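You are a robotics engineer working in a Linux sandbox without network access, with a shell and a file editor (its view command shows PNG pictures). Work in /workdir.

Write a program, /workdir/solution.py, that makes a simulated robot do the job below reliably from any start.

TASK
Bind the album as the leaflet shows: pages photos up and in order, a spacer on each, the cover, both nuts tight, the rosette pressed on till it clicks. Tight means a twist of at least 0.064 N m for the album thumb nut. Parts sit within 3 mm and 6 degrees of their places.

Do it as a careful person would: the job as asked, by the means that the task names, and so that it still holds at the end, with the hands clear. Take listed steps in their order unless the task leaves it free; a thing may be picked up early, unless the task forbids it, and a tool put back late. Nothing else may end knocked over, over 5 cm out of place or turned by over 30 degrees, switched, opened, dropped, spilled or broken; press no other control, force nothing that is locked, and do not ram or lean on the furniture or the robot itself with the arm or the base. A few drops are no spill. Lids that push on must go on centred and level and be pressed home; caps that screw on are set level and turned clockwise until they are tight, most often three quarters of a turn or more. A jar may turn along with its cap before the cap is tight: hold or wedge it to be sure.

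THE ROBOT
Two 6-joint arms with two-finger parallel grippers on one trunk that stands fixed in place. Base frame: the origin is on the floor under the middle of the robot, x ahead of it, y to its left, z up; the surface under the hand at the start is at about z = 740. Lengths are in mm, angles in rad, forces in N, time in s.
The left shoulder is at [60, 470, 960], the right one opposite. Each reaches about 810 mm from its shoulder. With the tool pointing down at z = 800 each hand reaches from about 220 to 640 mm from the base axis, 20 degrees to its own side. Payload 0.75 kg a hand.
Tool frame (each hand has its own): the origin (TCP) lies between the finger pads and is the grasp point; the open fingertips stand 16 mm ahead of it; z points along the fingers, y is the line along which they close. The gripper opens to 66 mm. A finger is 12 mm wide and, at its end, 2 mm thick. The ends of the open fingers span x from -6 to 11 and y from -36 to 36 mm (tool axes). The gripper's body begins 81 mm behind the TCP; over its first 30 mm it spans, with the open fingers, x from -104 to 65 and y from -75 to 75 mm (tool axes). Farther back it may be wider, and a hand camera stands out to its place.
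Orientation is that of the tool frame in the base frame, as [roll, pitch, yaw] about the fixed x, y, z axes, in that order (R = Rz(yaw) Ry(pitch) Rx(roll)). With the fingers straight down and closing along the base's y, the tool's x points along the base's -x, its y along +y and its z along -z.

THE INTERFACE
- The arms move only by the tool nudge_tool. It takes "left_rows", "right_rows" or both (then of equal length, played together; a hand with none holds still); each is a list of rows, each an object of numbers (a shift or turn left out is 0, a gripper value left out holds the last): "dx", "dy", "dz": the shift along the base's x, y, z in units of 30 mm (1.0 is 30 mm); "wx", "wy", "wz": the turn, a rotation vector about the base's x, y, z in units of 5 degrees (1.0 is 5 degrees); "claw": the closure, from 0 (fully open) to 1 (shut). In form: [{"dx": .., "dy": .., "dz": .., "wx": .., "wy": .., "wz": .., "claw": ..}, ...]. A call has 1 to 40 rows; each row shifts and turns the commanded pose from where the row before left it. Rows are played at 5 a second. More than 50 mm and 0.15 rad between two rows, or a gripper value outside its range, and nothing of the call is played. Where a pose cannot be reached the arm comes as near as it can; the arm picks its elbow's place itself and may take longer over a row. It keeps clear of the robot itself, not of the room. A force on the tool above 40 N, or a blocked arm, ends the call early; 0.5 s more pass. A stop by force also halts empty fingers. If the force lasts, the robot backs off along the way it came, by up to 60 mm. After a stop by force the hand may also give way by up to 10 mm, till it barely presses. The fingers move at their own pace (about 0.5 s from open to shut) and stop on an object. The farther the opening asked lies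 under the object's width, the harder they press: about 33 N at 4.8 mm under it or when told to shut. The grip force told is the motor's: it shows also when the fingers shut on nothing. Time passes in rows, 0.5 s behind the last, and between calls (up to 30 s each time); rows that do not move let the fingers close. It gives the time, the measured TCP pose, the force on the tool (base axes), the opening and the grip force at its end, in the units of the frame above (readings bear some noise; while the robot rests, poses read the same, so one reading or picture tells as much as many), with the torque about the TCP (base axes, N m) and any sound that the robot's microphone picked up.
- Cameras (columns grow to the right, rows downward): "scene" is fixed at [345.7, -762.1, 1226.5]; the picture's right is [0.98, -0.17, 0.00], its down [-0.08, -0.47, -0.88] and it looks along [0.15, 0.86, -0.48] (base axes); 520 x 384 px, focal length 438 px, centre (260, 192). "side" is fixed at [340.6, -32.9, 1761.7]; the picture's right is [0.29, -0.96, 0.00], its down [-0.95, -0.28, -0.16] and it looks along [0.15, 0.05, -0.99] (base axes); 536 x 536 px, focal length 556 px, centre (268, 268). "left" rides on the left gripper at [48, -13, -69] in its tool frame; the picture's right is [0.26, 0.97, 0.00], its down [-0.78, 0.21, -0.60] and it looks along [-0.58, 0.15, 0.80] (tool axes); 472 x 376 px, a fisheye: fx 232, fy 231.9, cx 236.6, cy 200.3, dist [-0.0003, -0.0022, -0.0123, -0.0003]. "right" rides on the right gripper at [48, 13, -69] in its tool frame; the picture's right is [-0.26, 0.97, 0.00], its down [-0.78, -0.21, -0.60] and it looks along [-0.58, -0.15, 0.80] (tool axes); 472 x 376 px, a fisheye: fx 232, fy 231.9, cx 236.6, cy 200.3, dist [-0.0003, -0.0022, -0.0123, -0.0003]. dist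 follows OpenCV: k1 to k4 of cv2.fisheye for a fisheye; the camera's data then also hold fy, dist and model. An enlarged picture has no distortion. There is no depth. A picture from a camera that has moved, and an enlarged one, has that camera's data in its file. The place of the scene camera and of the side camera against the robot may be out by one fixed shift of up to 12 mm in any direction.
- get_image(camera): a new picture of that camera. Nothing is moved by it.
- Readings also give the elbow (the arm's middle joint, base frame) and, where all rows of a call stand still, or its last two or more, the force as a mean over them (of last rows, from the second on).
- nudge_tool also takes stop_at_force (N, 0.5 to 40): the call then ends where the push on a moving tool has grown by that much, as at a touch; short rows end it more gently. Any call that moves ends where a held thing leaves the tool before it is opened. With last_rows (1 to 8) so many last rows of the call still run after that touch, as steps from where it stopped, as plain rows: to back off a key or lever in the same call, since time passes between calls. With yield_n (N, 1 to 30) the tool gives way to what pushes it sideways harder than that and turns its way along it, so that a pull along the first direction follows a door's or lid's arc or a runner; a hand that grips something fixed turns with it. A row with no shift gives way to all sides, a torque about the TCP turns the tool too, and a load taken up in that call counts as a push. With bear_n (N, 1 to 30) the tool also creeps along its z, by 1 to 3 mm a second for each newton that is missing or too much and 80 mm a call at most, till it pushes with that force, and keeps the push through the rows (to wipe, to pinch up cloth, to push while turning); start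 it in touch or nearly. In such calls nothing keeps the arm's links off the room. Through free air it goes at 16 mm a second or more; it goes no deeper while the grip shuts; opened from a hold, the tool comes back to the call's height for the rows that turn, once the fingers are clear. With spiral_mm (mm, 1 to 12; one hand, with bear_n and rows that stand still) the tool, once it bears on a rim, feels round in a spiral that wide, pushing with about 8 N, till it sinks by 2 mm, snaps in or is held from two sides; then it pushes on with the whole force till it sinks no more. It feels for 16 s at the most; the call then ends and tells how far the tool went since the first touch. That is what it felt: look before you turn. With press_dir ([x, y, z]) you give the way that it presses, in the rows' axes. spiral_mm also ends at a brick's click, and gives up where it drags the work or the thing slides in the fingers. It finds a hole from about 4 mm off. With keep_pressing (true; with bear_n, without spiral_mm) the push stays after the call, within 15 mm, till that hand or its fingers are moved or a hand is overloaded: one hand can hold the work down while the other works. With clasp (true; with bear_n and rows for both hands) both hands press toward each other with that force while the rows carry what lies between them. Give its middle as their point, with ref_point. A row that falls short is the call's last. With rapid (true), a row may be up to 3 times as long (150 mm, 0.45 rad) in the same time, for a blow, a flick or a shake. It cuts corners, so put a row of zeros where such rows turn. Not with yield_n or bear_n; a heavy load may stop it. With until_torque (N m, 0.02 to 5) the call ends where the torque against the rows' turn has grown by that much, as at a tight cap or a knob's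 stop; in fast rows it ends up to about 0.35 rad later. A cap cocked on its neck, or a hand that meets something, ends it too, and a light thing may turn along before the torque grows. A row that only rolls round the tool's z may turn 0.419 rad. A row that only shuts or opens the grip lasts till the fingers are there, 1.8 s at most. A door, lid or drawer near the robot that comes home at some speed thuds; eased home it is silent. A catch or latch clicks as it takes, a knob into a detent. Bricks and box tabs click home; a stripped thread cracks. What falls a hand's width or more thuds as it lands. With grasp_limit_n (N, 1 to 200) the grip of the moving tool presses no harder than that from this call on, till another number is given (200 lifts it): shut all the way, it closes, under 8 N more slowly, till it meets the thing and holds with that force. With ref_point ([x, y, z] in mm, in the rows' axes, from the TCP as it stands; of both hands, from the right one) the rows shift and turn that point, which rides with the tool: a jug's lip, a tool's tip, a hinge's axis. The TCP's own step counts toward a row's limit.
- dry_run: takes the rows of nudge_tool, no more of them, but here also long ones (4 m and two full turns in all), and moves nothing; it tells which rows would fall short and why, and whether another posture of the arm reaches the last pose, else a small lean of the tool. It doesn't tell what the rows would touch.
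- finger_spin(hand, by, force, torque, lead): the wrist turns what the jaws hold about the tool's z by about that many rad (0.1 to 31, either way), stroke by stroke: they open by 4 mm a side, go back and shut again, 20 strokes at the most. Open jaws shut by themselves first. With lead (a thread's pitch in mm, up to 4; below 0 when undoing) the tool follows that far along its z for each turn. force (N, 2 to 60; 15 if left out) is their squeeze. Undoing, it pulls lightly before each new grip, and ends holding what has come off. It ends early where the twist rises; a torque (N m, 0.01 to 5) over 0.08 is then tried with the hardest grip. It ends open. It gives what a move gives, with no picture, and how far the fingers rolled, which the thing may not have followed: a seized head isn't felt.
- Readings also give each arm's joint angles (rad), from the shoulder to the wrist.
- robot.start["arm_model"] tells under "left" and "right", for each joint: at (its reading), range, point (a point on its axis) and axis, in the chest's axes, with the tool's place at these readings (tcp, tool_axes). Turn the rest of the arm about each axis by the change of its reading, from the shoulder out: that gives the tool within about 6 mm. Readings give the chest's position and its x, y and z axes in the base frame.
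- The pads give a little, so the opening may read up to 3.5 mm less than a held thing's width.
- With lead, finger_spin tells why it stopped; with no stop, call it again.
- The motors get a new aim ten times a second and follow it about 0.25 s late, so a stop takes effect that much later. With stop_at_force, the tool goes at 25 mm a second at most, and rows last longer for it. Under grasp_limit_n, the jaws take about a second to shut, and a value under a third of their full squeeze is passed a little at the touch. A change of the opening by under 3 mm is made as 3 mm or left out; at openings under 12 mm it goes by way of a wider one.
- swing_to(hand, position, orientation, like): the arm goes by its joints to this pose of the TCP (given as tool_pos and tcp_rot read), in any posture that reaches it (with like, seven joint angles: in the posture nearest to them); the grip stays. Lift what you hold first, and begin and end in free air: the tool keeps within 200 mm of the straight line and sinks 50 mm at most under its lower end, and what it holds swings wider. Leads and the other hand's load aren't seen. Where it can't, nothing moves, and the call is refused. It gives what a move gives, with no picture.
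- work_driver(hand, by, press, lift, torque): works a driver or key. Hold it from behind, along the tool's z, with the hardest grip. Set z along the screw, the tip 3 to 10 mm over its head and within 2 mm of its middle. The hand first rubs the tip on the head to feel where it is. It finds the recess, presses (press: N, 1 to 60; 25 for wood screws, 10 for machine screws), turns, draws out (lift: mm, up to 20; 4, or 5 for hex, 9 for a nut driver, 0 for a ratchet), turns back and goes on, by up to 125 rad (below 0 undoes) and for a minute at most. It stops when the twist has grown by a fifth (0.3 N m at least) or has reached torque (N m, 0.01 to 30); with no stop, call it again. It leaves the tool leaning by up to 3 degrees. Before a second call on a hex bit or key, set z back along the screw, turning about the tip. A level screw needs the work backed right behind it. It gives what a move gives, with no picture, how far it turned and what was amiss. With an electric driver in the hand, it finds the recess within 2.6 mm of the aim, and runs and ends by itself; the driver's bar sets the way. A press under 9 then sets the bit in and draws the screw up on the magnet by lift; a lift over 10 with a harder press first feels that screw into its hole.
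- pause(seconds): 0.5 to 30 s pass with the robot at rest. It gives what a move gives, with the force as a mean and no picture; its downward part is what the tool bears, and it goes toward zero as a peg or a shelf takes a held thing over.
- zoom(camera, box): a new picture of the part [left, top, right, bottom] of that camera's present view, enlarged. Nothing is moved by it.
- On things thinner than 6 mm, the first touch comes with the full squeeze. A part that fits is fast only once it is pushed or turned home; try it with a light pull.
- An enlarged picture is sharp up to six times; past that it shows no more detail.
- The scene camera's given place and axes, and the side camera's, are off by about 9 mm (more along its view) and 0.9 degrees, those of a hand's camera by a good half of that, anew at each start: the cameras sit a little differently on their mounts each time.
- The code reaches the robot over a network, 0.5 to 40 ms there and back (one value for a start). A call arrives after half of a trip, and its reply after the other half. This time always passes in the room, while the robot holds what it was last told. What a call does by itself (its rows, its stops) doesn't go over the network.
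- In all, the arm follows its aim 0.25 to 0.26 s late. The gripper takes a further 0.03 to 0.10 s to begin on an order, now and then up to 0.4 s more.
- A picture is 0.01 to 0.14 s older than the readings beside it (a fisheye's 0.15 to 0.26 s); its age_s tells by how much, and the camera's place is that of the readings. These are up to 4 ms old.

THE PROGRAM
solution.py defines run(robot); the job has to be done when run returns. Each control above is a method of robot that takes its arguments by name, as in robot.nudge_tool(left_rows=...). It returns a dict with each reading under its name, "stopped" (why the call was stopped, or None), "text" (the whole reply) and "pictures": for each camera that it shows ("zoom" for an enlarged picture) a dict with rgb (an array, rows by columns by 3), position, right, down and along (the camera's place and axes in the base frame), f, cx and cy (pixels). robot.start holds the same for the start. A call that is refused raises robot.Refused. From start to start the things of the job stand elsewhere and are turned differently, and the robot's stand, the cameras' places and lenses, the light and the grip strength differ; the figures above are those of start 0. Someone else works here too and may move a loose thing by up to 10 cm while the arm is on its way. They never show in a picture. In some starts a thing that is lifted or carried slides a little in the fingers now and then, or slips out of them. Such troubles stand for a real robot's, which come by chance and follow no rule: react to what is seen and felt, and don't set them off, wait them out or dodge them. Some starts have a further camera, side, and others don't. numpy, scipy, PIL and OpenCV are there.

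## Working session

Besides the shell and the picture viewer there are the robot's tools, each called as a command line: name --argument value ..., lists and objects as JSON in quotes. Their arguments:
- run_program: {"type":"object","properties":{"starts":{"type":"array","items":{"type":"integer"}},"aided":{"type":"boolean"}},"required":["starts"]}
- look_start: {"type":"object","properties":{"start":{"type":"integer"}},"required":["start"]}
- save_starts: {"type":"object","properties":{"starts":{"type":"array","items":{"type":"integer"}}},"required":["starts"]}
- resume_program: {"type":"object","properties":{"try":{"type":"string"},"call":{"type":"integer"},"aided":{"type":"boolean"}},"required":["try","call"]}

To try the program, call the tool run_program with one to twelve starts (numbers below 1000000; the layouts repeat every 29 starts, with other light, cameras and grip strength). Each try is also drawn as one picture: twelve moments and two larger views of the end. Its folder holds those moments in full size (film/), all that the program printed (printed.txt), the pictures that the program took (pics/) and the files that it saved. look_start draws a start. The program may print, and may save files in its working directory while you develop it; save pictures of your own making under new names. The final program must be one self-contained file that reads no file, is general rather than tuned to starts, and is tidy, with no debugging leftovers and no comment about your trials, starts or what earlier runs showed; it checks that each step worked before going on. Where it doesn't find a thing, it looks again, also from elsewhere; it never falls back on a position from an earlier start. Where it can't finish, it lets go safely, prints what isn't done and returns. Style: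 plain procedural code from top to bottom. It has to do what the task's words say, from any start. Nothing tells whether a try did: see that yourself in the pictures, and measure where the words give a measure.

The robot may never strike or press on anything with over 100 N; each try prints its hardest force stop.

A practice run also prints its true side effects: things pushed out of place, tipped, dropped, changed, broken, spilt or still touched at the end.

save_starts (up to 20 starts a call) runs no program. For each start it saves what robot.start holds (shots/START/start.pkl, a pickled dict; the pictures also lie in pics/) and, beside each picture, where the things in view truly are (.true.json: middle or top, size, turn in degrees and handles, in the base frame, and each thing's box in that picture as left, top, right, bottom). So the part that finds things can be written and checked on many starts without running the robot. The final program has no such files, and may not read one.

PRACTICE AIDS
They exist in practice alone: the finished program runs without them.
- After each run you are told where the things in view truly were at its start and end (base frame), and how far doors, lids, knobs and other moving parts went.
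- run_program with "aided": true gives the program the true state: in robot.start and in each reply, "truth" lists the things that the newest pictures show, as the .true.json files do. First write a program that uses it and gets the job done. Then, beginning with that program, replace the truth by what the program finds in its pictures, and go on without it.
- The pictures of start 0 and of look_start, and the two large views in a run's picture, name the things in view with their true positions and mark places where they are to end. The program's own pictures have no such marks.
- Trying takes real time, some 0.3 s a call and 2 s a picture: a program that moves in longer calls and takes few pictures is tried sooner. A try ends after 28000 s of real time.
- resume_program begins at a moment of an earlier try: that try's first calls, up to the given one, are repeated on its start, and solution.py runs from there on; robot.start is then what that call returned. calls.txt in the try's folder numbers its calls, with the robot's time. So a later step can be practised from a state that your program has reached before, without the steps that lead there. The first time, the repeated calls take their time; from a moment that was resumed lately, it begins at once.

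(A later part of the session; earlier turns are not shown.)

View /workdir/v/a.png

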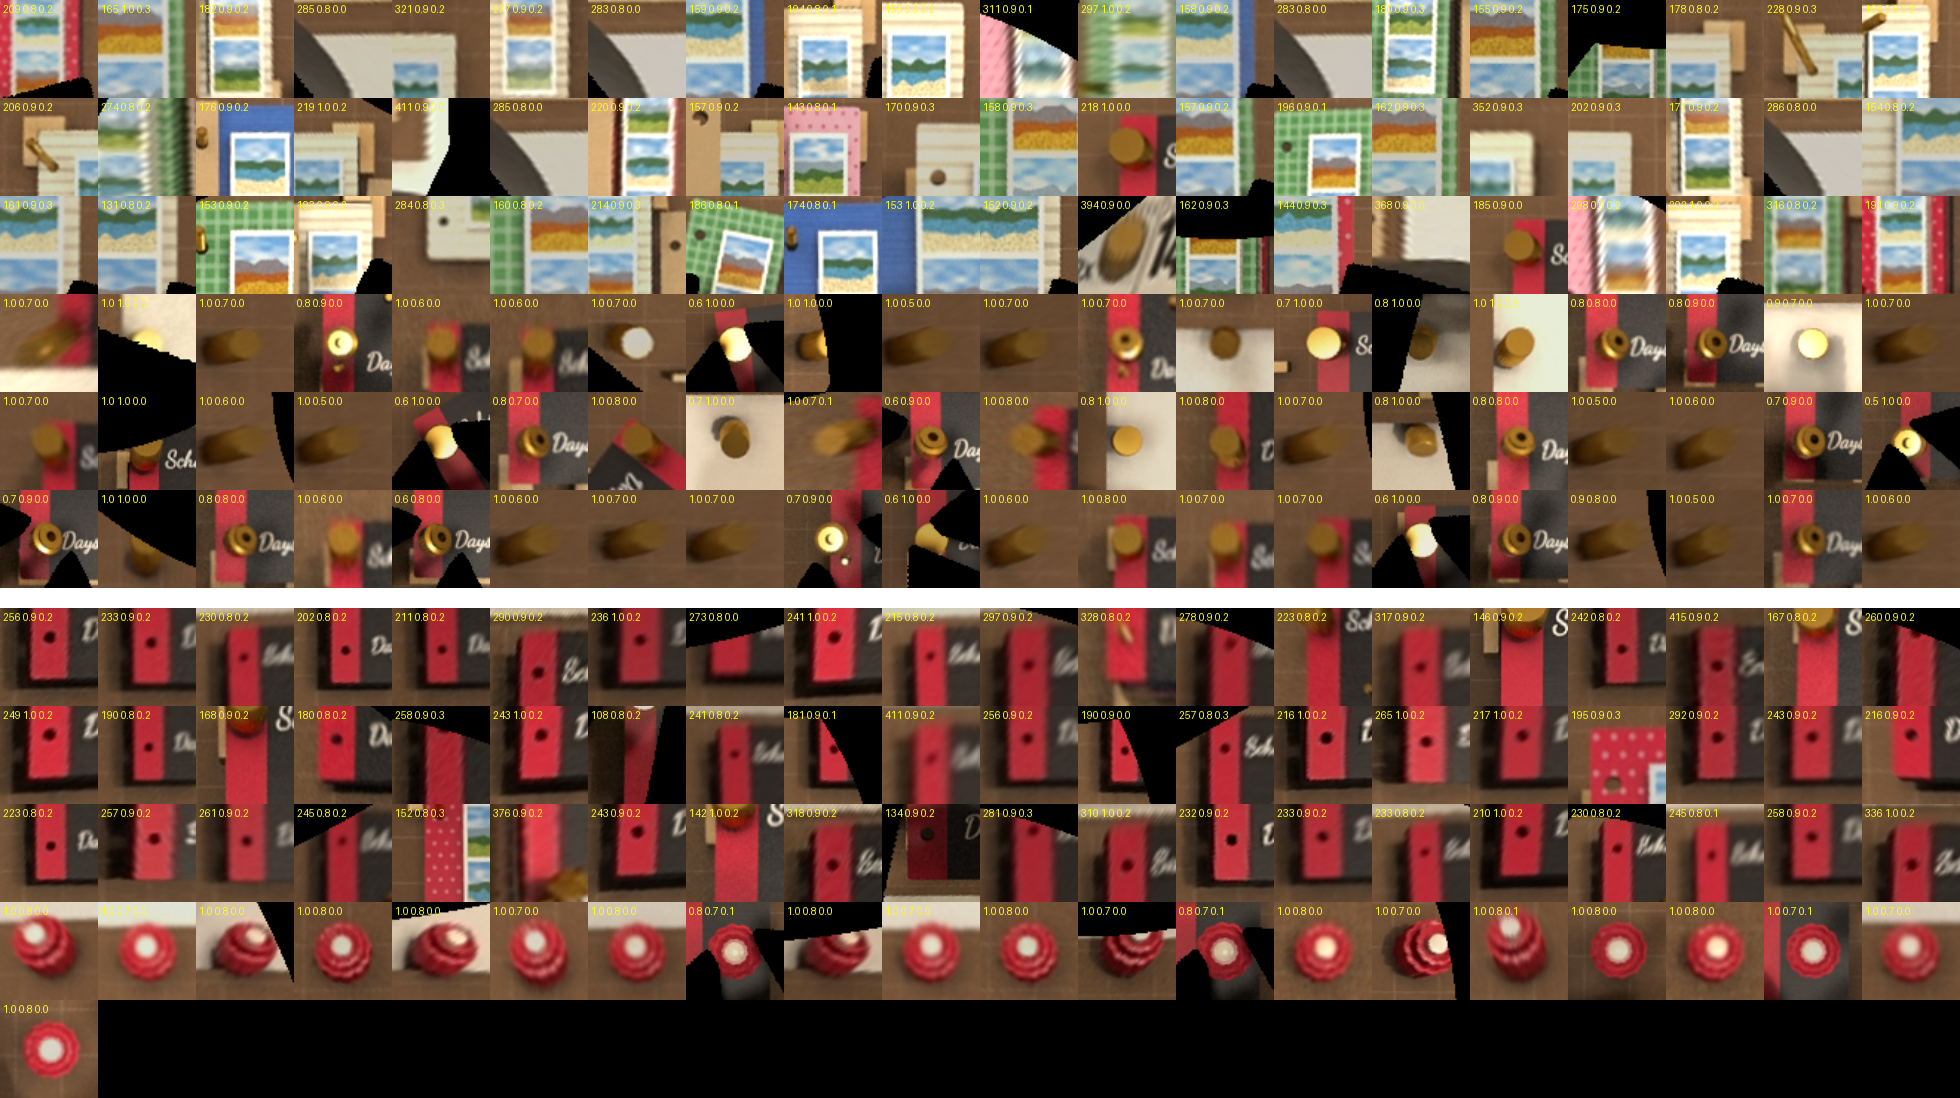

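```bash
cd /workdir && cat build.sh && cat a_core.py
```

```text
#!/bin/bash
cat "$@" dbg.py > solution.py; python3 -m py_compile solution.py
import functools
import itertools
from types import SimpleNamespace

import cv2
import numpy as np
from scipy import ndimage, optimize, stats
from scipy.spatial.transform import Rotation

BOARD_HALF = np.array([160.0, 380.0])
BOARD_HEIGHT = 746.0
TABLE = -6.0
ASKEW = -2.0
GRID = 25.4
BROWN = np.array([115.0, 83.0, 56.0])
UP = np.array([0.0, 0.0, 1.0])
TURNING = [0, 1, 3, 4, 5, 6]
SAG = np.array([0, 23, 10, 0, 0, 0]) / 1000
BAND = np.array([2.5, 15, 8, 3, 3, 3]) / 1000
RUN_UP = np.array([5, 20, 18, 12, 12, 12]) / 1000
STIFFNESS = np.array([43, 265, 227, 10, 70, 10])
SAFE = 64.0
PIXEL = 2.0
HANDOVER = 6.0
POST_X, POST_Y, POST_TOP = 40.0, 20.0, 38.0
LEDGE = 30.0
STUD_Y = -8.5
PITCH = 0.8
TIGHT = 0.064
LEANS = (0, 10, 18, 25, 31, 36, 39, 42, 44)
PAGE_ORDER = ("red", "cream", "green", "pink", "blue")

world = SimpleNamespace(robot=None, arms={}, things=[], fixtures=[], album=None, stack=3.0,
                        snapped=False, view=None, in_hand=None)


class Trouble(Exception):
    """Something that the program cannot put right."""


# ---------------------------------------------------------------- geometry

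def rot(vector):
    return cv2.Rodrigues(np.array(vector, float))[0]


def frame(axes, place):
    pose = np.eye(4)
    pose[:3, :3], pose[:3, 3] = axes, place
    return pose


def flat(x, y, z, yaw=0.0):
    return frame(rot([0, 0, yaw]), [x, y, z])


def inv(pose):
    return frame(pose[:3, :3].T, -pose[:3, :3].T @ pose[:3, 3])


def apply(pose, points):
    return np.asarray(points, float) @ pose[:3, :3].T + pose[:3, 3]


def gap(start, end):
    """Shift and rotation vector that lead from one pose to another."""
    return np.r_[end[:3, 3] - start[:3, 3], Rotation.from_matrix(end[:3, :3] @ start[:3, :3].T).as_rotvec()]


def shifted(pose, step):
    return frame(rot(step[3:]) @ pose[:3, :3], pose[:3, 3] + step[:3])


def raised(pose, height):
    return frame(pose[:3, :3], pose[:3, 3] + height * UP)


def heading(pose):
    return np.arctan2(pose[1, 0], pose[0, 0])


def wrap(angle):
    return (angle + np.pi) % (2 * np.pi) - np.pi


def leaning(place, yaw, lean):
    """Tool pose with the fingers pointing down and, by lean degrees, toward yaw; the camera is on top."""
    return frame(rot([0, 0, yaw]) @ rot([0, -np.radians(lean), 0]) @ np.diag([1.0, -1.0, -1.0]), place)


def angle_about(axis, u, v):
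    return np.arctan2(np.linalg.det([axis, u, v]), u @ v - (axis @ u) * (axis @ v))


# -------------------------------------------------------------- kinematics

def forward(arm, q):
    pose = np.eye(4)
    for axis, point, turn in zip(arm.axes, arm.points, q - arm.at):
        axes = rot(axis * turn)
        pose = pose @ frame(axes, point - axes @ point)
    return pose @ arm.home


def inverse(arm, pose):
    """Joint angles for a pose as the motors read it, elbow up; the arm stretches toward what is too far."""
    axes, (shoulder, elbow, wrist) = arm.axes, arm.points[[1, 2, 4]]
    motion = pose @ inv(arm.home)
    goal, upper, fore = apply(motion, wrist) - shoulder, shoulder - elbow, wrist - elbow
    bend = angle_about(axes[2], fore, upper)
    cosine = (upper @ upper + fore @ fore - goal @ goal) / 2 / np.linalg.norm(upper) / np.linalg.norm(fore)
    d = np.zeros(6)
    d[2] = bend - np.sign(bend) * np.arccos(np.clip(cosine, -1, 1))
    d[0] = angle_about(axes[0], wrist - shoulder, goal)
    d[1] = angle_about(axes[1], rot(axes[2] * d[2]) @ fore - upper, goal @ rot(axes[0] * d[0]))
    rest = (rot(axes[0] * d[0]) @ rot(axes[1] * d[1]) @ rot(axes[2] * d[2])).T @ motion[:3, :3]
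    bend = angle_about(axes[4], axes[5], axes[3])
    d[4] = bend - np.sign(bend) * np.arccos(np.clip(axes[3] @ rest @ axes[5], -1, 1))
    d[3] = angle_about(axes[3], rot(axes[4] * d[4]) @ axes[5], rest @ axes[5])
    d[5] = angle_about(axes[5], axes[4], (rot(axes[3] * d[3]) @ rot(axes[4] * d[4])).T @ rest @ axes[4])
    return wrap(arm.at + d)


def tip_pose(arm, q=None, calib=None):
    """True pose of the point between the fingertips, in the board's frame."""
    q, calib = arm.q if q is None else q, arm.calib if calib is None else calib
    return frame(rot(calib[3:6]), calib[:3]) @ forward(arm, q + calib[6:12]) @ flat(*calib[12:])


def joints_for(arm, tip):
    calib = arm.calib
    return inverse(arm, inv(frame(rot(calib[3:6]), calib[:3])) @ tip @ flat(*-calib[12:])) - calib[6:12]


def read_pose(reply, name):
    return frame(Rotation.from_euler('xyz', reply[name + '_tcp_rot']).as_matrix(), reply[name + '_tool_pos'])


def note(reply):
    """Takes both arms' state from a reply; joint and tool readings are merged."""
    for name, arm in world.arms.items():
        q = np.array(reply[name + '_joint angles'])[TURNING]
        pose, weight = forward(arm, q), np.repeat([1 / 0.2, 1 / 0.0007], 3)
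        slope = np.array([gap(pose, forward(arm, q + 1e-3 * e)) * weight / 1e-3 for e in np.eye(6)])
        arm.q = q + np.linalg.solve(slope @ slope.T + np.eye(6) / 0.0007 ** 2,
                                    slope @ (gap(pose, read_pose(reply, name)) * weight))
        arm.opening = reply[name + '_opening']
    world.snapped |= any(line.startswith('heard') and ('snap' in line or 'click' in line)
                         for line in reply.get('text', '').splitlines())
    return reply


def make_arm(start, name):
    model = start['arm_model'][name]
    chest = frame(np.array(start['chest axes']).T, start['chest position'])
    axes = np.array(model['axis'])[TURNING] @ chest[:3, :3].T
    tool = Rotation.from_matrix(np.array(model['tool_axes']).T).as_matrix()
    return SimpleNamespace(
        name=name, side=1 if name == 'left' else -1, axes=axes / np.linalg.norm(axes, axis=1)[:, None],
        points=apply(chest, np.array(model['point'])[TURNING]), at=np.array(model['at'])[TURNING],
        limits=np.array(model['range'])[TURNING], home=chest @ frame(tool, model['tcp']),
        calib=np.r_[0, 0, -BOARD_HEIGHT, np.zeros(9), 1, 0, 14.5],
        spread=np.diag(np.r_[60, 60, 5, 0.004, 0.004, 0.1, 0.001, [0.03] * 5, 2, 1, 2] ** 2),
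        felt=[(np.full(6, 9), np.full(6, way), SAG - way * BAND) for way in (1, -1)],
        q=None, aim=None, sure=False, parked=False, held=None, taken=None, hold=None, opening=None, mount=None, seen_at=None, gain=np.ones(3))


# ------------------------------------------------------------------ motion

def play(arm, aims, openings, **options):
    """Sends the motors through a list of joint aims, one a row. A stop leaves their aim unknown."""
    rows, pose = [], forward(arm, arm.aim)
    for aim, opening in zip(aims, openings):
        aim = np.clip(aim, arm.limits[:, 0] + 0.01, arm.limits[:, 1] - 0.01)
        step, pose = gap(pose, forward(arm, aim)), forward(arm, aim)
        count = int(max(np.linalg.norm(step[:3]) / 48, np.linalg.norm(step[3:]) / 0.145)) + 1
        values = (np.r_[step[:3] / 30, np.degrees(step[3:]) / 5] / count).tolist()
        values += [] if opening is None else [float(1 - opening / 66)]
        rows += [dict(zip(('dx', 'dy', 'dz', 'wx', 'wy', 'wz', 'claw'), values))] * count
    for first in range(0, len(rows), 40):
        reply = note(world.robot.nudge_tool(**{arm.name + '_rows': rows[first:first + 40]}, yield_n=30, **options))
        arm.aim, arm.sure = aim, arm.sure and not reply['stopped']
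        if reply['stopped']:
            arm.aim = arm.q - hang(arm, arm.q)[0]
            break
    return reply


def hang(arm, q):
    """How far each joint sags from its aim, and its dead band, as felt in postures like this one."""
    postures, ways, lags = np.array(arm.felt).transpose(1, 0, 2)
    weight = abs(ways) * (0.03 + np.exp(-((postures - q)[:, :3] ** 2).sum(1, keepdims=True) / 0.1))
    ahead, back = ((weight * lags * side).sum(0) / (weight * side).sum(0) for side in (ways > 0, ways < 0))
    return (ahead + back) / 2, np.maximum(back - ahead, 0) / 2


def spaced(arm, path, pace, turn=0.09):
    """Postures along a path of postures, about pace mm apart, with a gentle start and end."""
    poses = [forward(arm, q) for q in path]
    steps = [gap(a, b) for a, b in zip(poses, poses[1:])]
    length = [max(np.linalg.norm(s[:3]) / pace, np.linalg.norm(s[3:]) / turn, abs(d).max() / turn / 2, 1e-6)
              for s, d in zip(steps, np.diff(path, axis=0))]
    marks = np.r_[0, np.cumsum(length)]
    share = np.linspace(0, 1, int(marks[-1] * 1.5) + 3)[1:]
    share = share * share * (3 - 2 * share)
    return list(np.array([np.interp(share * marks[-1], marks, joint) for joint in np.transpose(path)]).T)


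def aims_for(arm, postures):
    """Motor aims that make up for sag and friction along postures, and the way each joint last went."""
    aims, way, last = [], np.zeros(6), arm.q
    for q in postures:
        moved = abs(q - last) > 0.0015
        way, last = np.where(moved, np.sign(q - last), way), np.where(moved, q, last)
        sag, band = hang(arm, q)
        aims.append(q - sag + way * band)
    return aims, way


def follow(arm, postures, free=True, opening=None, after=0, **options):
    """Goes through postures and ends with the joints at ease. In free air it learns how they hang."""
    aims, way = aims_for(arm, postures)
    start, end = arm.q, postures[-1]
    openings = [None] * after + [opening] * (len(aims) + 3 - after)
    reply = play(arm, aims + [aims[-1]] * 2 + [end - hang(arm, end)[0]], openings, **options)
    if free and arm.sure:
        moved = np.ptp([start] + postures, axis=0) > 0.004
        arm.felt.append((arm.q, way * moved * (aims[-1] < arm.limits[:, 1] - 0.01), arm.q - aims[-1]))
    return reply


def swing(arm, q):
    """Goes to a posture through free air; this also makes the motors' aim known."""
    pose = forward(arm, q)
    try:
        reply = note(world.robot.swing_to(
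            hand=arm.name, position=pose[:3, 3].tolist(), like=np.insert(q, 2, 0).tolist(),
            orientation=Rotation.from_matrix(pose[:3, :3]).as_euler('xyz').tolist()))
    except world.robot.Refused as e:
        print('  REFUSED', e)
        return
    arm.aim, arm.sure = q, not reply['stopped']


def line(arm, start, goal):
    """Postures along a short straight move. The elbow's friction costs most, so the others stand in for it."""
    here, path, others = tip_pose(arm, start), [start], np.delete(np.eye(6), 2, 0)
    weight = np.repeat([10, 200], 3)
    for share in np.linspace(0, 1, 5)[1:]:
        q, target = path[-1], shifted(here, gap(here, goal) * share)
        for _ in range(2):
            pose = tip_pose(arm, q)
            slope = np.array([gap(pose, tip_pose(arm, q + 1e-3 * e)) * weight / 1e-3 for e in others])
            q = q + np.linalg.solve(slope @ slope.T + 400 * np.eye(5), slope @ (gap(pose, target) * weight)) @ others
        path.append(q)
    if np.linalg.norm(gap(tip_pose(arm, q), goal)[3:]) > 0.025:
        return [start] + [joints_for(arm, shifted(here, gap(here, goal) * share)) for share in (0.25, 0.5, 0.75, 1)]
    return path


def glide(arm, goal, pace=5, **options):
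    """A short straight move of the fingertips."""
    return follow(arm, spaced(arm, line(arm, arm.q, goal), pace), **options)


def wriggling(arm, path, pace=0.35):
    """Postures that creep along a path while the tool sways by a millimetre, so that holes find their posts."""
    postures = np.array(spaced(arm, path, pace))
    phase = 2 * np.pi * np.arange(len(postures))[::-1]
    return list(postures + np.outer(np.sin(phase / 9), [0.0022, 0, 0, 0, 0, 0])
                + np.outer(np.sin(phase / 6), [0, 0, 0, 0, 0.007, 0]))


def wriggle(arm, goal, pace=0.35):
    follow(arm, wriggling(arm, line(arm, arm.q, goal), pace), free=False)


def come_down(arm, goal, bias=0, depth=0, sway=False):
    """Comes down on a pose with all joints on the move, which repeats best, and goes depth mm on.

    Returns the bias on the joints that would have met the pose."""
    onward = line(arm, joints_for(arm, goal), raised(goal, -max(depth, 8)))
    start = onward[0] - np.where(onward[-1] - onward[0] < -0.002, -RUN_UP, RUN_UP)
    postures = spaced(arm, [arm.q, start + bias], 8)
    if sway:
        postures += spaced(arm, np.array([start] + onward[:2]) + bias, 4) + wriggling(arm, np.array(onward[1:]) + bias)
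    else:
        postures += spaced(arm, np.array([start] + onward[:5 if depth else 1]) + bias, 4)
    follow(arm, postures, free=False)
    return bias + onward[0] - arm.q


def crossing(arm, start, end, heights):
    """Postures that lead by the joints from one to another, with the fingertips at these heights."""
    path = np.linspace(start, end, len(heights))
    for q, height in zip(path, heights):
        for _ in range(2):
            z = tip_pose(arm, q)[2, 3]
            q[1] += 0.01 * (height - z) / (tip_pose(arm, q + [0, 0.01, 0, 0, 0, 0])[2, 3] - z)
    return list(path)


def travel(arm, goal, height=SAFE, opening=None):
    """Rises to a safe height, crosses over and comes down on a pose. A load is carried low, in case it falls."""
    if not arm.sure:
        here = tip_pose(arm)
        follow(arm, spaced(arm, line(arm, arm.q, raised(here, max(height + 30 - here[2, 3], 0))), 12))
        swing(arm, arm.q)
    here, end = tip_pose(arm), joints_for(arm, goal)
    if arm.held is None:
        heights, pace = np.linspace(max(height, here[2, 3]), max(height, goal[2, 3] + 8), 12), 36
    else:
        heights, pace = carrying_heights(arm, crossing(arm, arm.q, end, np.full(12, 40))), 26
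        heights[0], heights[-1] = max(heights[0], here[2, 3]), max(heights[-1], goal[2, 3] + 8)
    lift = line(arm, arm.q, raised(here, heights[0] - here[2, 3]))
    drop = line(arm, end, raised(goal, heights[-1] - goal[2, 3]))[::-1]
    rise = spaced(arm, lift, 12) if heights[0] > here[2, 3] + 3 else []
    follow(arm, rise + spaced(arm, crossing(arm, lift[-1], drop[0], heights), pace, 0.12) + spaced(arm, drop, 12),
           opening=opening, after=len(rise))
    if arm.sure:
        swing(arm, arm.aim)


def grip(arm, opening, limit=200):
    claw = float(np.clip(1 - opening / 66, 0, 1))
    return note(world.robot.nudge_tool(**{arm.name + '_rows': [{'claw': claw}, {}]}, grasp_limit_n=limit))


def feel_friction(arm):
    """Feels each joint's dead band by coming to one posture from both sides."""
    middle = arm.q
    for way in (1, -1, 1, -1):
        far = middle - way * np.array([12, 45, -30, 15, 15, 15]) / 1000
        follow(arm, spaced(arm, [arm.q, far], 25) + spaced(arm, [far, middle], 10))


# ----------------------------------------------------------------- cameras

def given_pose(picture):
    axes = np.array([picture['right'], picture['down'], picture['along']]).T
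    return frame(Rotation.from_matrix(axes).as_matrix(), picture['position'])


def project(picture, points):
    """Pixels of points given in the camera's frame."""
    off_axis = np.hypot(points[..., 0], points[..., 1]) + 1e-9
    angle = np.arctan2(off_axis, points[..., 2])
    if 'dist' in picture:
        radius = angle * np.polyval(np.r_[picture['dist'][::-1], 1], angle ** 2)
    else:
        radius = np.tan(angle)
    scale = np.where(angle < 1.06, radius, 50) / off_axis
    return np.stack([picture['f'] * scale * points[..., 0] + picture['cx'] - 0.5,
                     picture.get('fy', picture['f']) * scale * points[..., 1] + picture['cy'] - 0.5], -1)


def rays(picture, pixels):
    """Directions, in the camera's frame, of fisheye pixels."""
    plane = (pixels + 0.5 - [picture['cx'], picture['cy']]) / [picture['f'], picture['fy']]
    radius = np.linalg.norm(plane, axis=-1, keepdims=True) + 1e-9
    angle = radius
    for _ in range(4):
        angle = radius / np.polyval(np.r_[picture['dist'][::-1], 1], angle ** 2)
    return np.concatenate([plane / radius * np.sin(angle), np.cos(angle)], -1)


def sample(image, picture, pose, points):
    """Image values at points of a thing whose pose in the camera's frame is given; NaN out of view."""
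    pixels = project(picture, apply(pose, points)).astype(np.float32).reshape(len(points), -1, 2)
    values = cv2.remap(image, pixels[..., 0], pixels[..., 1], cv2.INTER_CUBIC,
                       borderMode=cv2.BORDER_CONSTANT, borderValue=[np.nan] * 4)
    return values.reshape(points.shape[:-1] + image.shape[2:])


def profiles(image, picture, pose, points, along, across, offsets, width):
    """Image values on short lines across an edge, each averaged along the edge."""
    spots = (points[:, None, None] + across[:, None, None] * offsets[:, None, None]
             + along[:, None, None] * np.linspace(-width, width, 7)[:, None])
    return sample(image, picture, pose, spots).mean(2)


def peaks(scores, offsets):
    """Place and height of each row's highest peak; no height where it lies at the row's end."""
    scores = np.nan_to_num(scores)
    index, rows = np.clip(scores.argmax(1), 1, len(offsets) - 2), np.arange(len(scores))
    a, b, c = scores[rows, index - 1], scores[rows, index], scores[rows, index + 1]
    shift = np.clip(0.5 * (a - c) / np.minimum(a - 2 * b + c, -1e-9), -1, 1)
    return offsets[index] + shift * (offsets[1] - offsets[0]), b * (b >= a) * (b >= c)


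def fit_lines(picture, pose_of, prior, spread, guess, points, along, found, noise):
    """Adjusts parameters till a model's edges pass through the points found on them.

    Returns the parameters, their covariance and each point's miss in pixels."""
    pixels = project(picture, apply(pose_of(guess), found))
    weight, steps = np.linalg.inv(spread), np.sqrt(np.diag(spread)) * 1e-3
    for _ in range(5):
        pose = pose_of(guess)
        model = project(picture, apply(pose, points))
        normal = (project(picture, apply(pose, points + 0.3 * along)) - model)[:, ::-1] * [1, -1]
        normal /= np.linalg.norm(normal, axis=1, keepdims=True) + 1e-9
        miss = ((pixels - model) * normal).sum(1)
        slope = np.array([((project(picture, apply(pose_of(guess + step), points)) - model) * normal).sum(1)
                          for step in np.diag(steps)]) / steps[:, None]
        scale = max(noise, 1.5 * np.median(abs(miss)))
        trust = slope / (scale * (1 + (miss / scale) ** 2)) ** 2
        information = trust @ slope.T + weight
        guess = guess + np.linalg.solve(information, trust @ miss + weight @ (prior - guess))
    return guess, np.linalg.inv(information), miss


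def segments(*lines):
    """Points, about so many mm apart, and directions along (start, end, spacing) lines."""
    points, along = [], []
    for start, end, spacing in lines:
        run = np.subtract(end, start, dtype=float)
        count = max(1, round(np.linalg.norm(run) / spacing))
        points += [start + run * (k + 0.5) / count for k in range(count)]
        along += [run / np.linalg.norm(run)] * count
    return np.array(points), np.array(along)


# ------------------------------------------------------------- calibration

def calibrate_mount(arm):
    """Finds where the hand's camera sits, from the open fingers' outline against the bare table."""
    picture = world.robot.zoom(camera=arm.name, box=[120, 80, 360, 272])['pictures']['zoom']
    nominal = inv(forward(arm, arm.q) @ flat(*arm.calib[12:])) @ given_pose(picture)
    lines = []
    for side in (1, -1):
        a, b, c, d, e = (np.array([[11.0, 12.3, -27.4], [4.9, 1.45, 0], [4.9, 0.15, 0], [-4.9, 0.05, 0],
                                   [-14.2, 2.55, -27.4]]) + [0, arm.opening / 2, 0]) * [1, side, 1]
        lines += [(*pair[::side], 1.5) for pair in ((a, b), (c, d), (d, e))]
    points, along = segments(*lines)
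    grey = picture['rgb'].astype(np.float32).mean(2)
    grey /= np.percentile(grey, 75)
    across = np.cross(points - nominal[:3, 3], along)
    across /= np.linalg.norm(across, axis=1, keepdims=True)
    shifts = np.mgrid[-16:17:2, -16:17:2, -16:17:2].reshape(3, -1).T
    outside, inside = (sample(np.minimum(grey, 0.6), picture, inv(nominal), points + across * d - shifts[:, None])
                       for d in (1.2, -1.2))
    shift = np.r_[shifts[np.nan_to_num(outside - inside).sum(1).argmax()], 0, 0, 0]
    spread = np.diag(np.repeat([6.0, 0.008], 3) ** 2)
    for reach in (3, 1.5, 1):
        offsets = np.linspace(-reach, reach, 31)
        values = profiles(grey, picture, inv(shifted(nominal, shift)), points, along, across, offsets, 0.4)
        offset, height = peaks(np.gradient(values, axis=1), offsets)
        ok = height > 0.02
        if ok.sum() < 30:
            return False
        shift, _, miss = fit_lines(picture, lambda s: inv(shifted(nominal, s)), np.zeros(6), spread, shift,
                                   points[ok], along[ok], (points + across * offset[:, None])[ok], 0.5)
    arm.mount = shifted(nominal, shift)
    print('mount', arm.name, shift.round(3), (abs(miss) < 1).sum(), len(points), np.median(abs(miss)))
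    return (abs(miss) < 1).sum() > 0.7 * len(points)


def board_in_camera(arm, calib=None):
    return inv(tip_pose(arm, calib=calib) @ arm.mount)


def find_board(arm):
    """From high up, fits the board's outline; the board's frame is then the frame of all poses."""
    picture = world.robot.get_image(camera=arm.name)['pictures'][arm.name]
    rgb = cv2.GaussianBlur(picture['rgb'].astype(np.float32), (0, 0), 0.8) + 1
    bright = rgb.min(2)
    rgb /= np.median(rgb[(bright > np.percentile(bright, 75)) & (bright < np.percentile(bright, 92))], axis=0)
    red, green, blue = rgb.transpose(2, 0, 1)
    brown = (red > 1.12 * green) & (red < 1.7 * green) & (green > 1.1 * blue) & (green < 1.8 * blue) & (red > 0.2)
    labels, count = ndimage.label(ndimage.binary_opening(brown, iterations=2))
    if not count:
        return False
    board = labels == np.bincount(labels[brown & (labels > 0)]).argmax()
    arm.gain = (BROWN / np.median(picture['rgb'][board], axis=0)).astype(np.float32)
    rim = ndimage.binary_dilation(board) & ~ndimage.binary_fill_holes(board)
    hull = cv2.fillConvexPoly(np.zeros(rim.shape, np.uint8), cv2.convexHull(cv2.findNonZero(board.astype(np.uint8))), 1)
    rim &= ndimage.maximum_filter(blue * (hull == 0), 7) > 0.5
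    if rim.sum() < 200:
        return False
    directions = rays(picture, np.argwhere(rim)[:, ::-1])

    def on_board(calib):
        camera = inv(board_in_camera(arm, calib))
        ways = directions @ camera[:3, :3].T
        return camera[:2, 3] - ways[:, :2] * camera[2, 3] / np.minimum(ways[:, 2:], -0.1)

    start, sigma = arm.calib.copy(), np.sqrt(np.diag(arm.spread))
    corners = cv2.boxPoints(cv2.minAreaRect(on_board(start).astype(np.float32)))
    short = min(corners[1] - corners[0], corners[2] - corners[1], key=np.linalg.norm)
    base = inv(flat(*corners.mean(0), 0, np.arctan(short[1] / short[0]))) @ frame(rot(start[3:6]), start[:3])
    start[:6] = gap(np.eye(4), base)
    fit = optimize.least_squares(
        lambda d: np.r_[(abs(on_board(start + d * sigma)) - BOARD_HALF).max(1) / 3, d], np.zeros(15), loss='soft_l1')
    arm.calib = start + fit.x * sigma
    print('board', arm.name, rim.sum(), np.median(abs(fit.fun)), arm.calib.round(3))
    if not locate(arm, picture).locked:
        return False
    print('rim', np.percentile(abs((abs(on_board(arm.calib)) - BOARD_HALF).max(1)), [50, 75, 90]))
    return np.percentile(abs((abs(on_board(arm.calib)) - BOARD_HALF).max(1)), 88) < 10


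def grid_lines():
    lines = [([i * GRID, (j + 0.1) * GRID, 0], [i * GRID, (j + 0.9) * GRID, 0], 10)
             for i in range(-6, 7) for j in range(-14, 14)]
    lines += [([(i + 0.1) * GRID, j * GRID, 0], [(i + 0.9) * GRID, j * GRID, 0], 10)
              for i in range(-6, 6) for j in range(-14, 15)]
    return segments(*lines)


GRID_POINTS, GRID_ALONG = grid_lines()


def finger_points(opening, depths):
    """Corners of the two fingers' cross-sections at these depths behind their tips."""
    d = np.array(depths, float)[:, None]
    corners = np.stack([[4.9, 4.9, -4.9, -4.9] + d * [0.22, 0.22, -0.34, -0.34],
                        [0, 1.5, 1.5, 0] + d * [0.05, 0.4, 0.4, 0.08] + opening / 2, -d * [1, 1, 1, 1]], -1)
    return [corners.reshape(-1, 3) * [1, side, 1] for side in (1, -1)]


def without_fingers(arm, picture, rgb):
    """The picture with NaN where the fingers hide the view."""
    hidden = np.zeros(rgb.shape[:2], np.uint8)
    for finger in finger_points(arm.opening, np.arange(0, 81, 10)):
        pixels = project(picture, apply(inv(arm.mount), finger)).round().astype(np.int32)
        for first in range(0, len(pixels) - 4, 4):
            cv2.fillConvexPoly(hidden, cv2.convexHull(pixels[first:first + 8]), 1)
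    return np.where(ndimage.binary_dilation(hidden, iterations=2)[..., None], np.nan, rgb).astype(np.float32)


def outline_shift(picture, pose, bare, white):
    """How far from its expected place the board shows, by where its bare top meets the white table."""
    corners = np.array([[1, 1, 0], [-1, 1, 0], [-1, -1, 0], [1, -1, 0], [1, 1, 0]]) * np.r_[BOARD_HALF, 0]
    points, along = segments(*[(a, b, 12) for a, b in zip(corners, corners[1:])])
    shifts, out = np.mgrid[-32:33:2, -32:33:2, 0:1].reshape(3, -1).T, 4 * np.cross(along, UP)
    inside, outside = (sample(image.astype(np.float32), picture, pose, points + step + shifts[:, None])
                       for image, step in ((bare, -out), (white, out)))
    return shifts[(np.nansum(inside * outside, 1) - 0.1 * np.linalg.norm(shifts, axis=1)).argmax()]


def locate(arm, picture):
    """Corrects the arm's calibration by the grid on the board; gives the picture with its true pose."""
    rgb = picture['rgb'].astype(np.float32)
    soft = cv2.GaussianBlur(rgb, (0, 0), 0.8) + 1
    pose = board_in_camera(arm)
    ratio = np.log(soft * arm.gain / BROWN)
    level = ratio.mean(2)
    bare = (abs(ratio - level[..., None]).max(2) < 0.13) & (level > -0.8) & (level < 0.4)
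    ridges = np.clip(cv2.GaussianBlur(level, (0, 0), 0.3) - cv2.GaussianBlur(level, (0, 0), 2.2), -0.1, 0.1)
    ridges = (ridges * ndimage.binary_erosion(bare, iterations=2)).astype(np.float32)
    moved = 0 if arm.seen_at is None else np.linalg.norm(arm.q - arm.seen_at)
    spread = arm.spread + np.diag(np.r_[0.2, 0.2, 0.1, 0, 0, 0.0005, [0.0005 + 0.004 * moved] * 6, 0, 0, 0] ** 2)
    calib, locked = arm.calib.copy(), False
    if tip_pose(arm)[2, 3] > 80:
        calib[:3] -= outline_shift(picture, pose, bare, ratio[..., 2] > 0.8)
    across, pose = np.cross(UP, GRID_ALONG), board_in_camera(arm, calib)
    pixels = project(picture, apply(pose, GRID_POINTS))
    sharp = np.linalg.norm(project(picture, apply(pose, GRID_POINTS + across)) - pixels, axis=1) > 0.45
    shown = sharp & (pixels > 3).all(1) & (pixels < np.array(rgb.shape[1::-1]) - 4).all(1)
    points, along, across = GRID_POINTS[shown], GRID_ALONG[shown], across[shown]
    for reach in (12, 6, 3, 1.5) if len(points) > 30 else ():
        offsets = np.linspace(-reach, reach, int(reach * 6) + 5)
        offset, height = peaks(profiles(ridges, picture, board_in_camera(arm, calib), points, along, across,
                                        offsets, 3), offsets)
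        ok, locked = height > 0.006, False
        ways, shifts = along[ok, :2] > 0.5, (across * offset[:, None])[ok]
        if ways.sum(0).min() < 12:
            break
        common = np.array([np.median(shifts[ways[:, 1], 0]), np.median(shifts[ways[:, 0], 1]), 0])
        calib[:3] -= common
        calib, after, miss = fit_lines(picture, lambda c: board_in_camera(arm, c), arm.calib, spread, calib,
                                       points[ok], along[ok], points[ok] + shifts - common, 0.4)
        good = abs(miss) < 0.4
        locked = (ways[good].sum(0) > np.maximum(0.55 * ways.sum(0), 12)).all()
    if locked:
        if np.linalg.norm(gap(tip_pose(arm), tip_pose(arm, calib=calib))[:3]) > 4: print('  locate', arm.name, good.sum(), good.mean().round(2), np.median(abs(miss)).round(2), (gap(tip_pose(arm), tip_pose(arm, calib=calib)) * [1, 1, 1, 1000, 1000, 1000]).round(1))
        arm.calib, arm.spread, arm.seen_at = calib, after, arm.q
    else:
        print('  NOLOCK', arm.name)
    return SimpleNamespace(picture=picture, rgb=without_fingers(arm, picture, rgb * arm.gain),
                           board=board_in_camera(arm), tip=tip_pose(arm), locked=locked)


def look(arm):
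    return locate(arm, world.robot.get_image(camera=arm.name)['pictures'][arm.name])


def set_up(arm):
    """Turns the hand camera-side up and calibrates it on the fingers and on the board."""
    for x, y in ((270, 190), (230, 280), (250, 110)):
        swing(arm, joints_for(arm, leaning([x, arm.side * y, 110], 0, 30)))
        grip(arm, 66)
        if calibrate_mount(arm):
            break
    else:
        raise Trouble('the fingers of the %s hand could not be made out' % arm.name)
    base = arm.calib
    for x, y in ((420, 100), (380, 180), (470, 40)):
        arm.calib = base
        swing(arm, joints_for(arm, leaning([x, arm.side * y, 190], 0, 33)))
        note(world.robot.pause(seconds=0.5))
        if find_board(arm):
            return feel_friction(arm)
    raise Trouble('the board could not be found')
```

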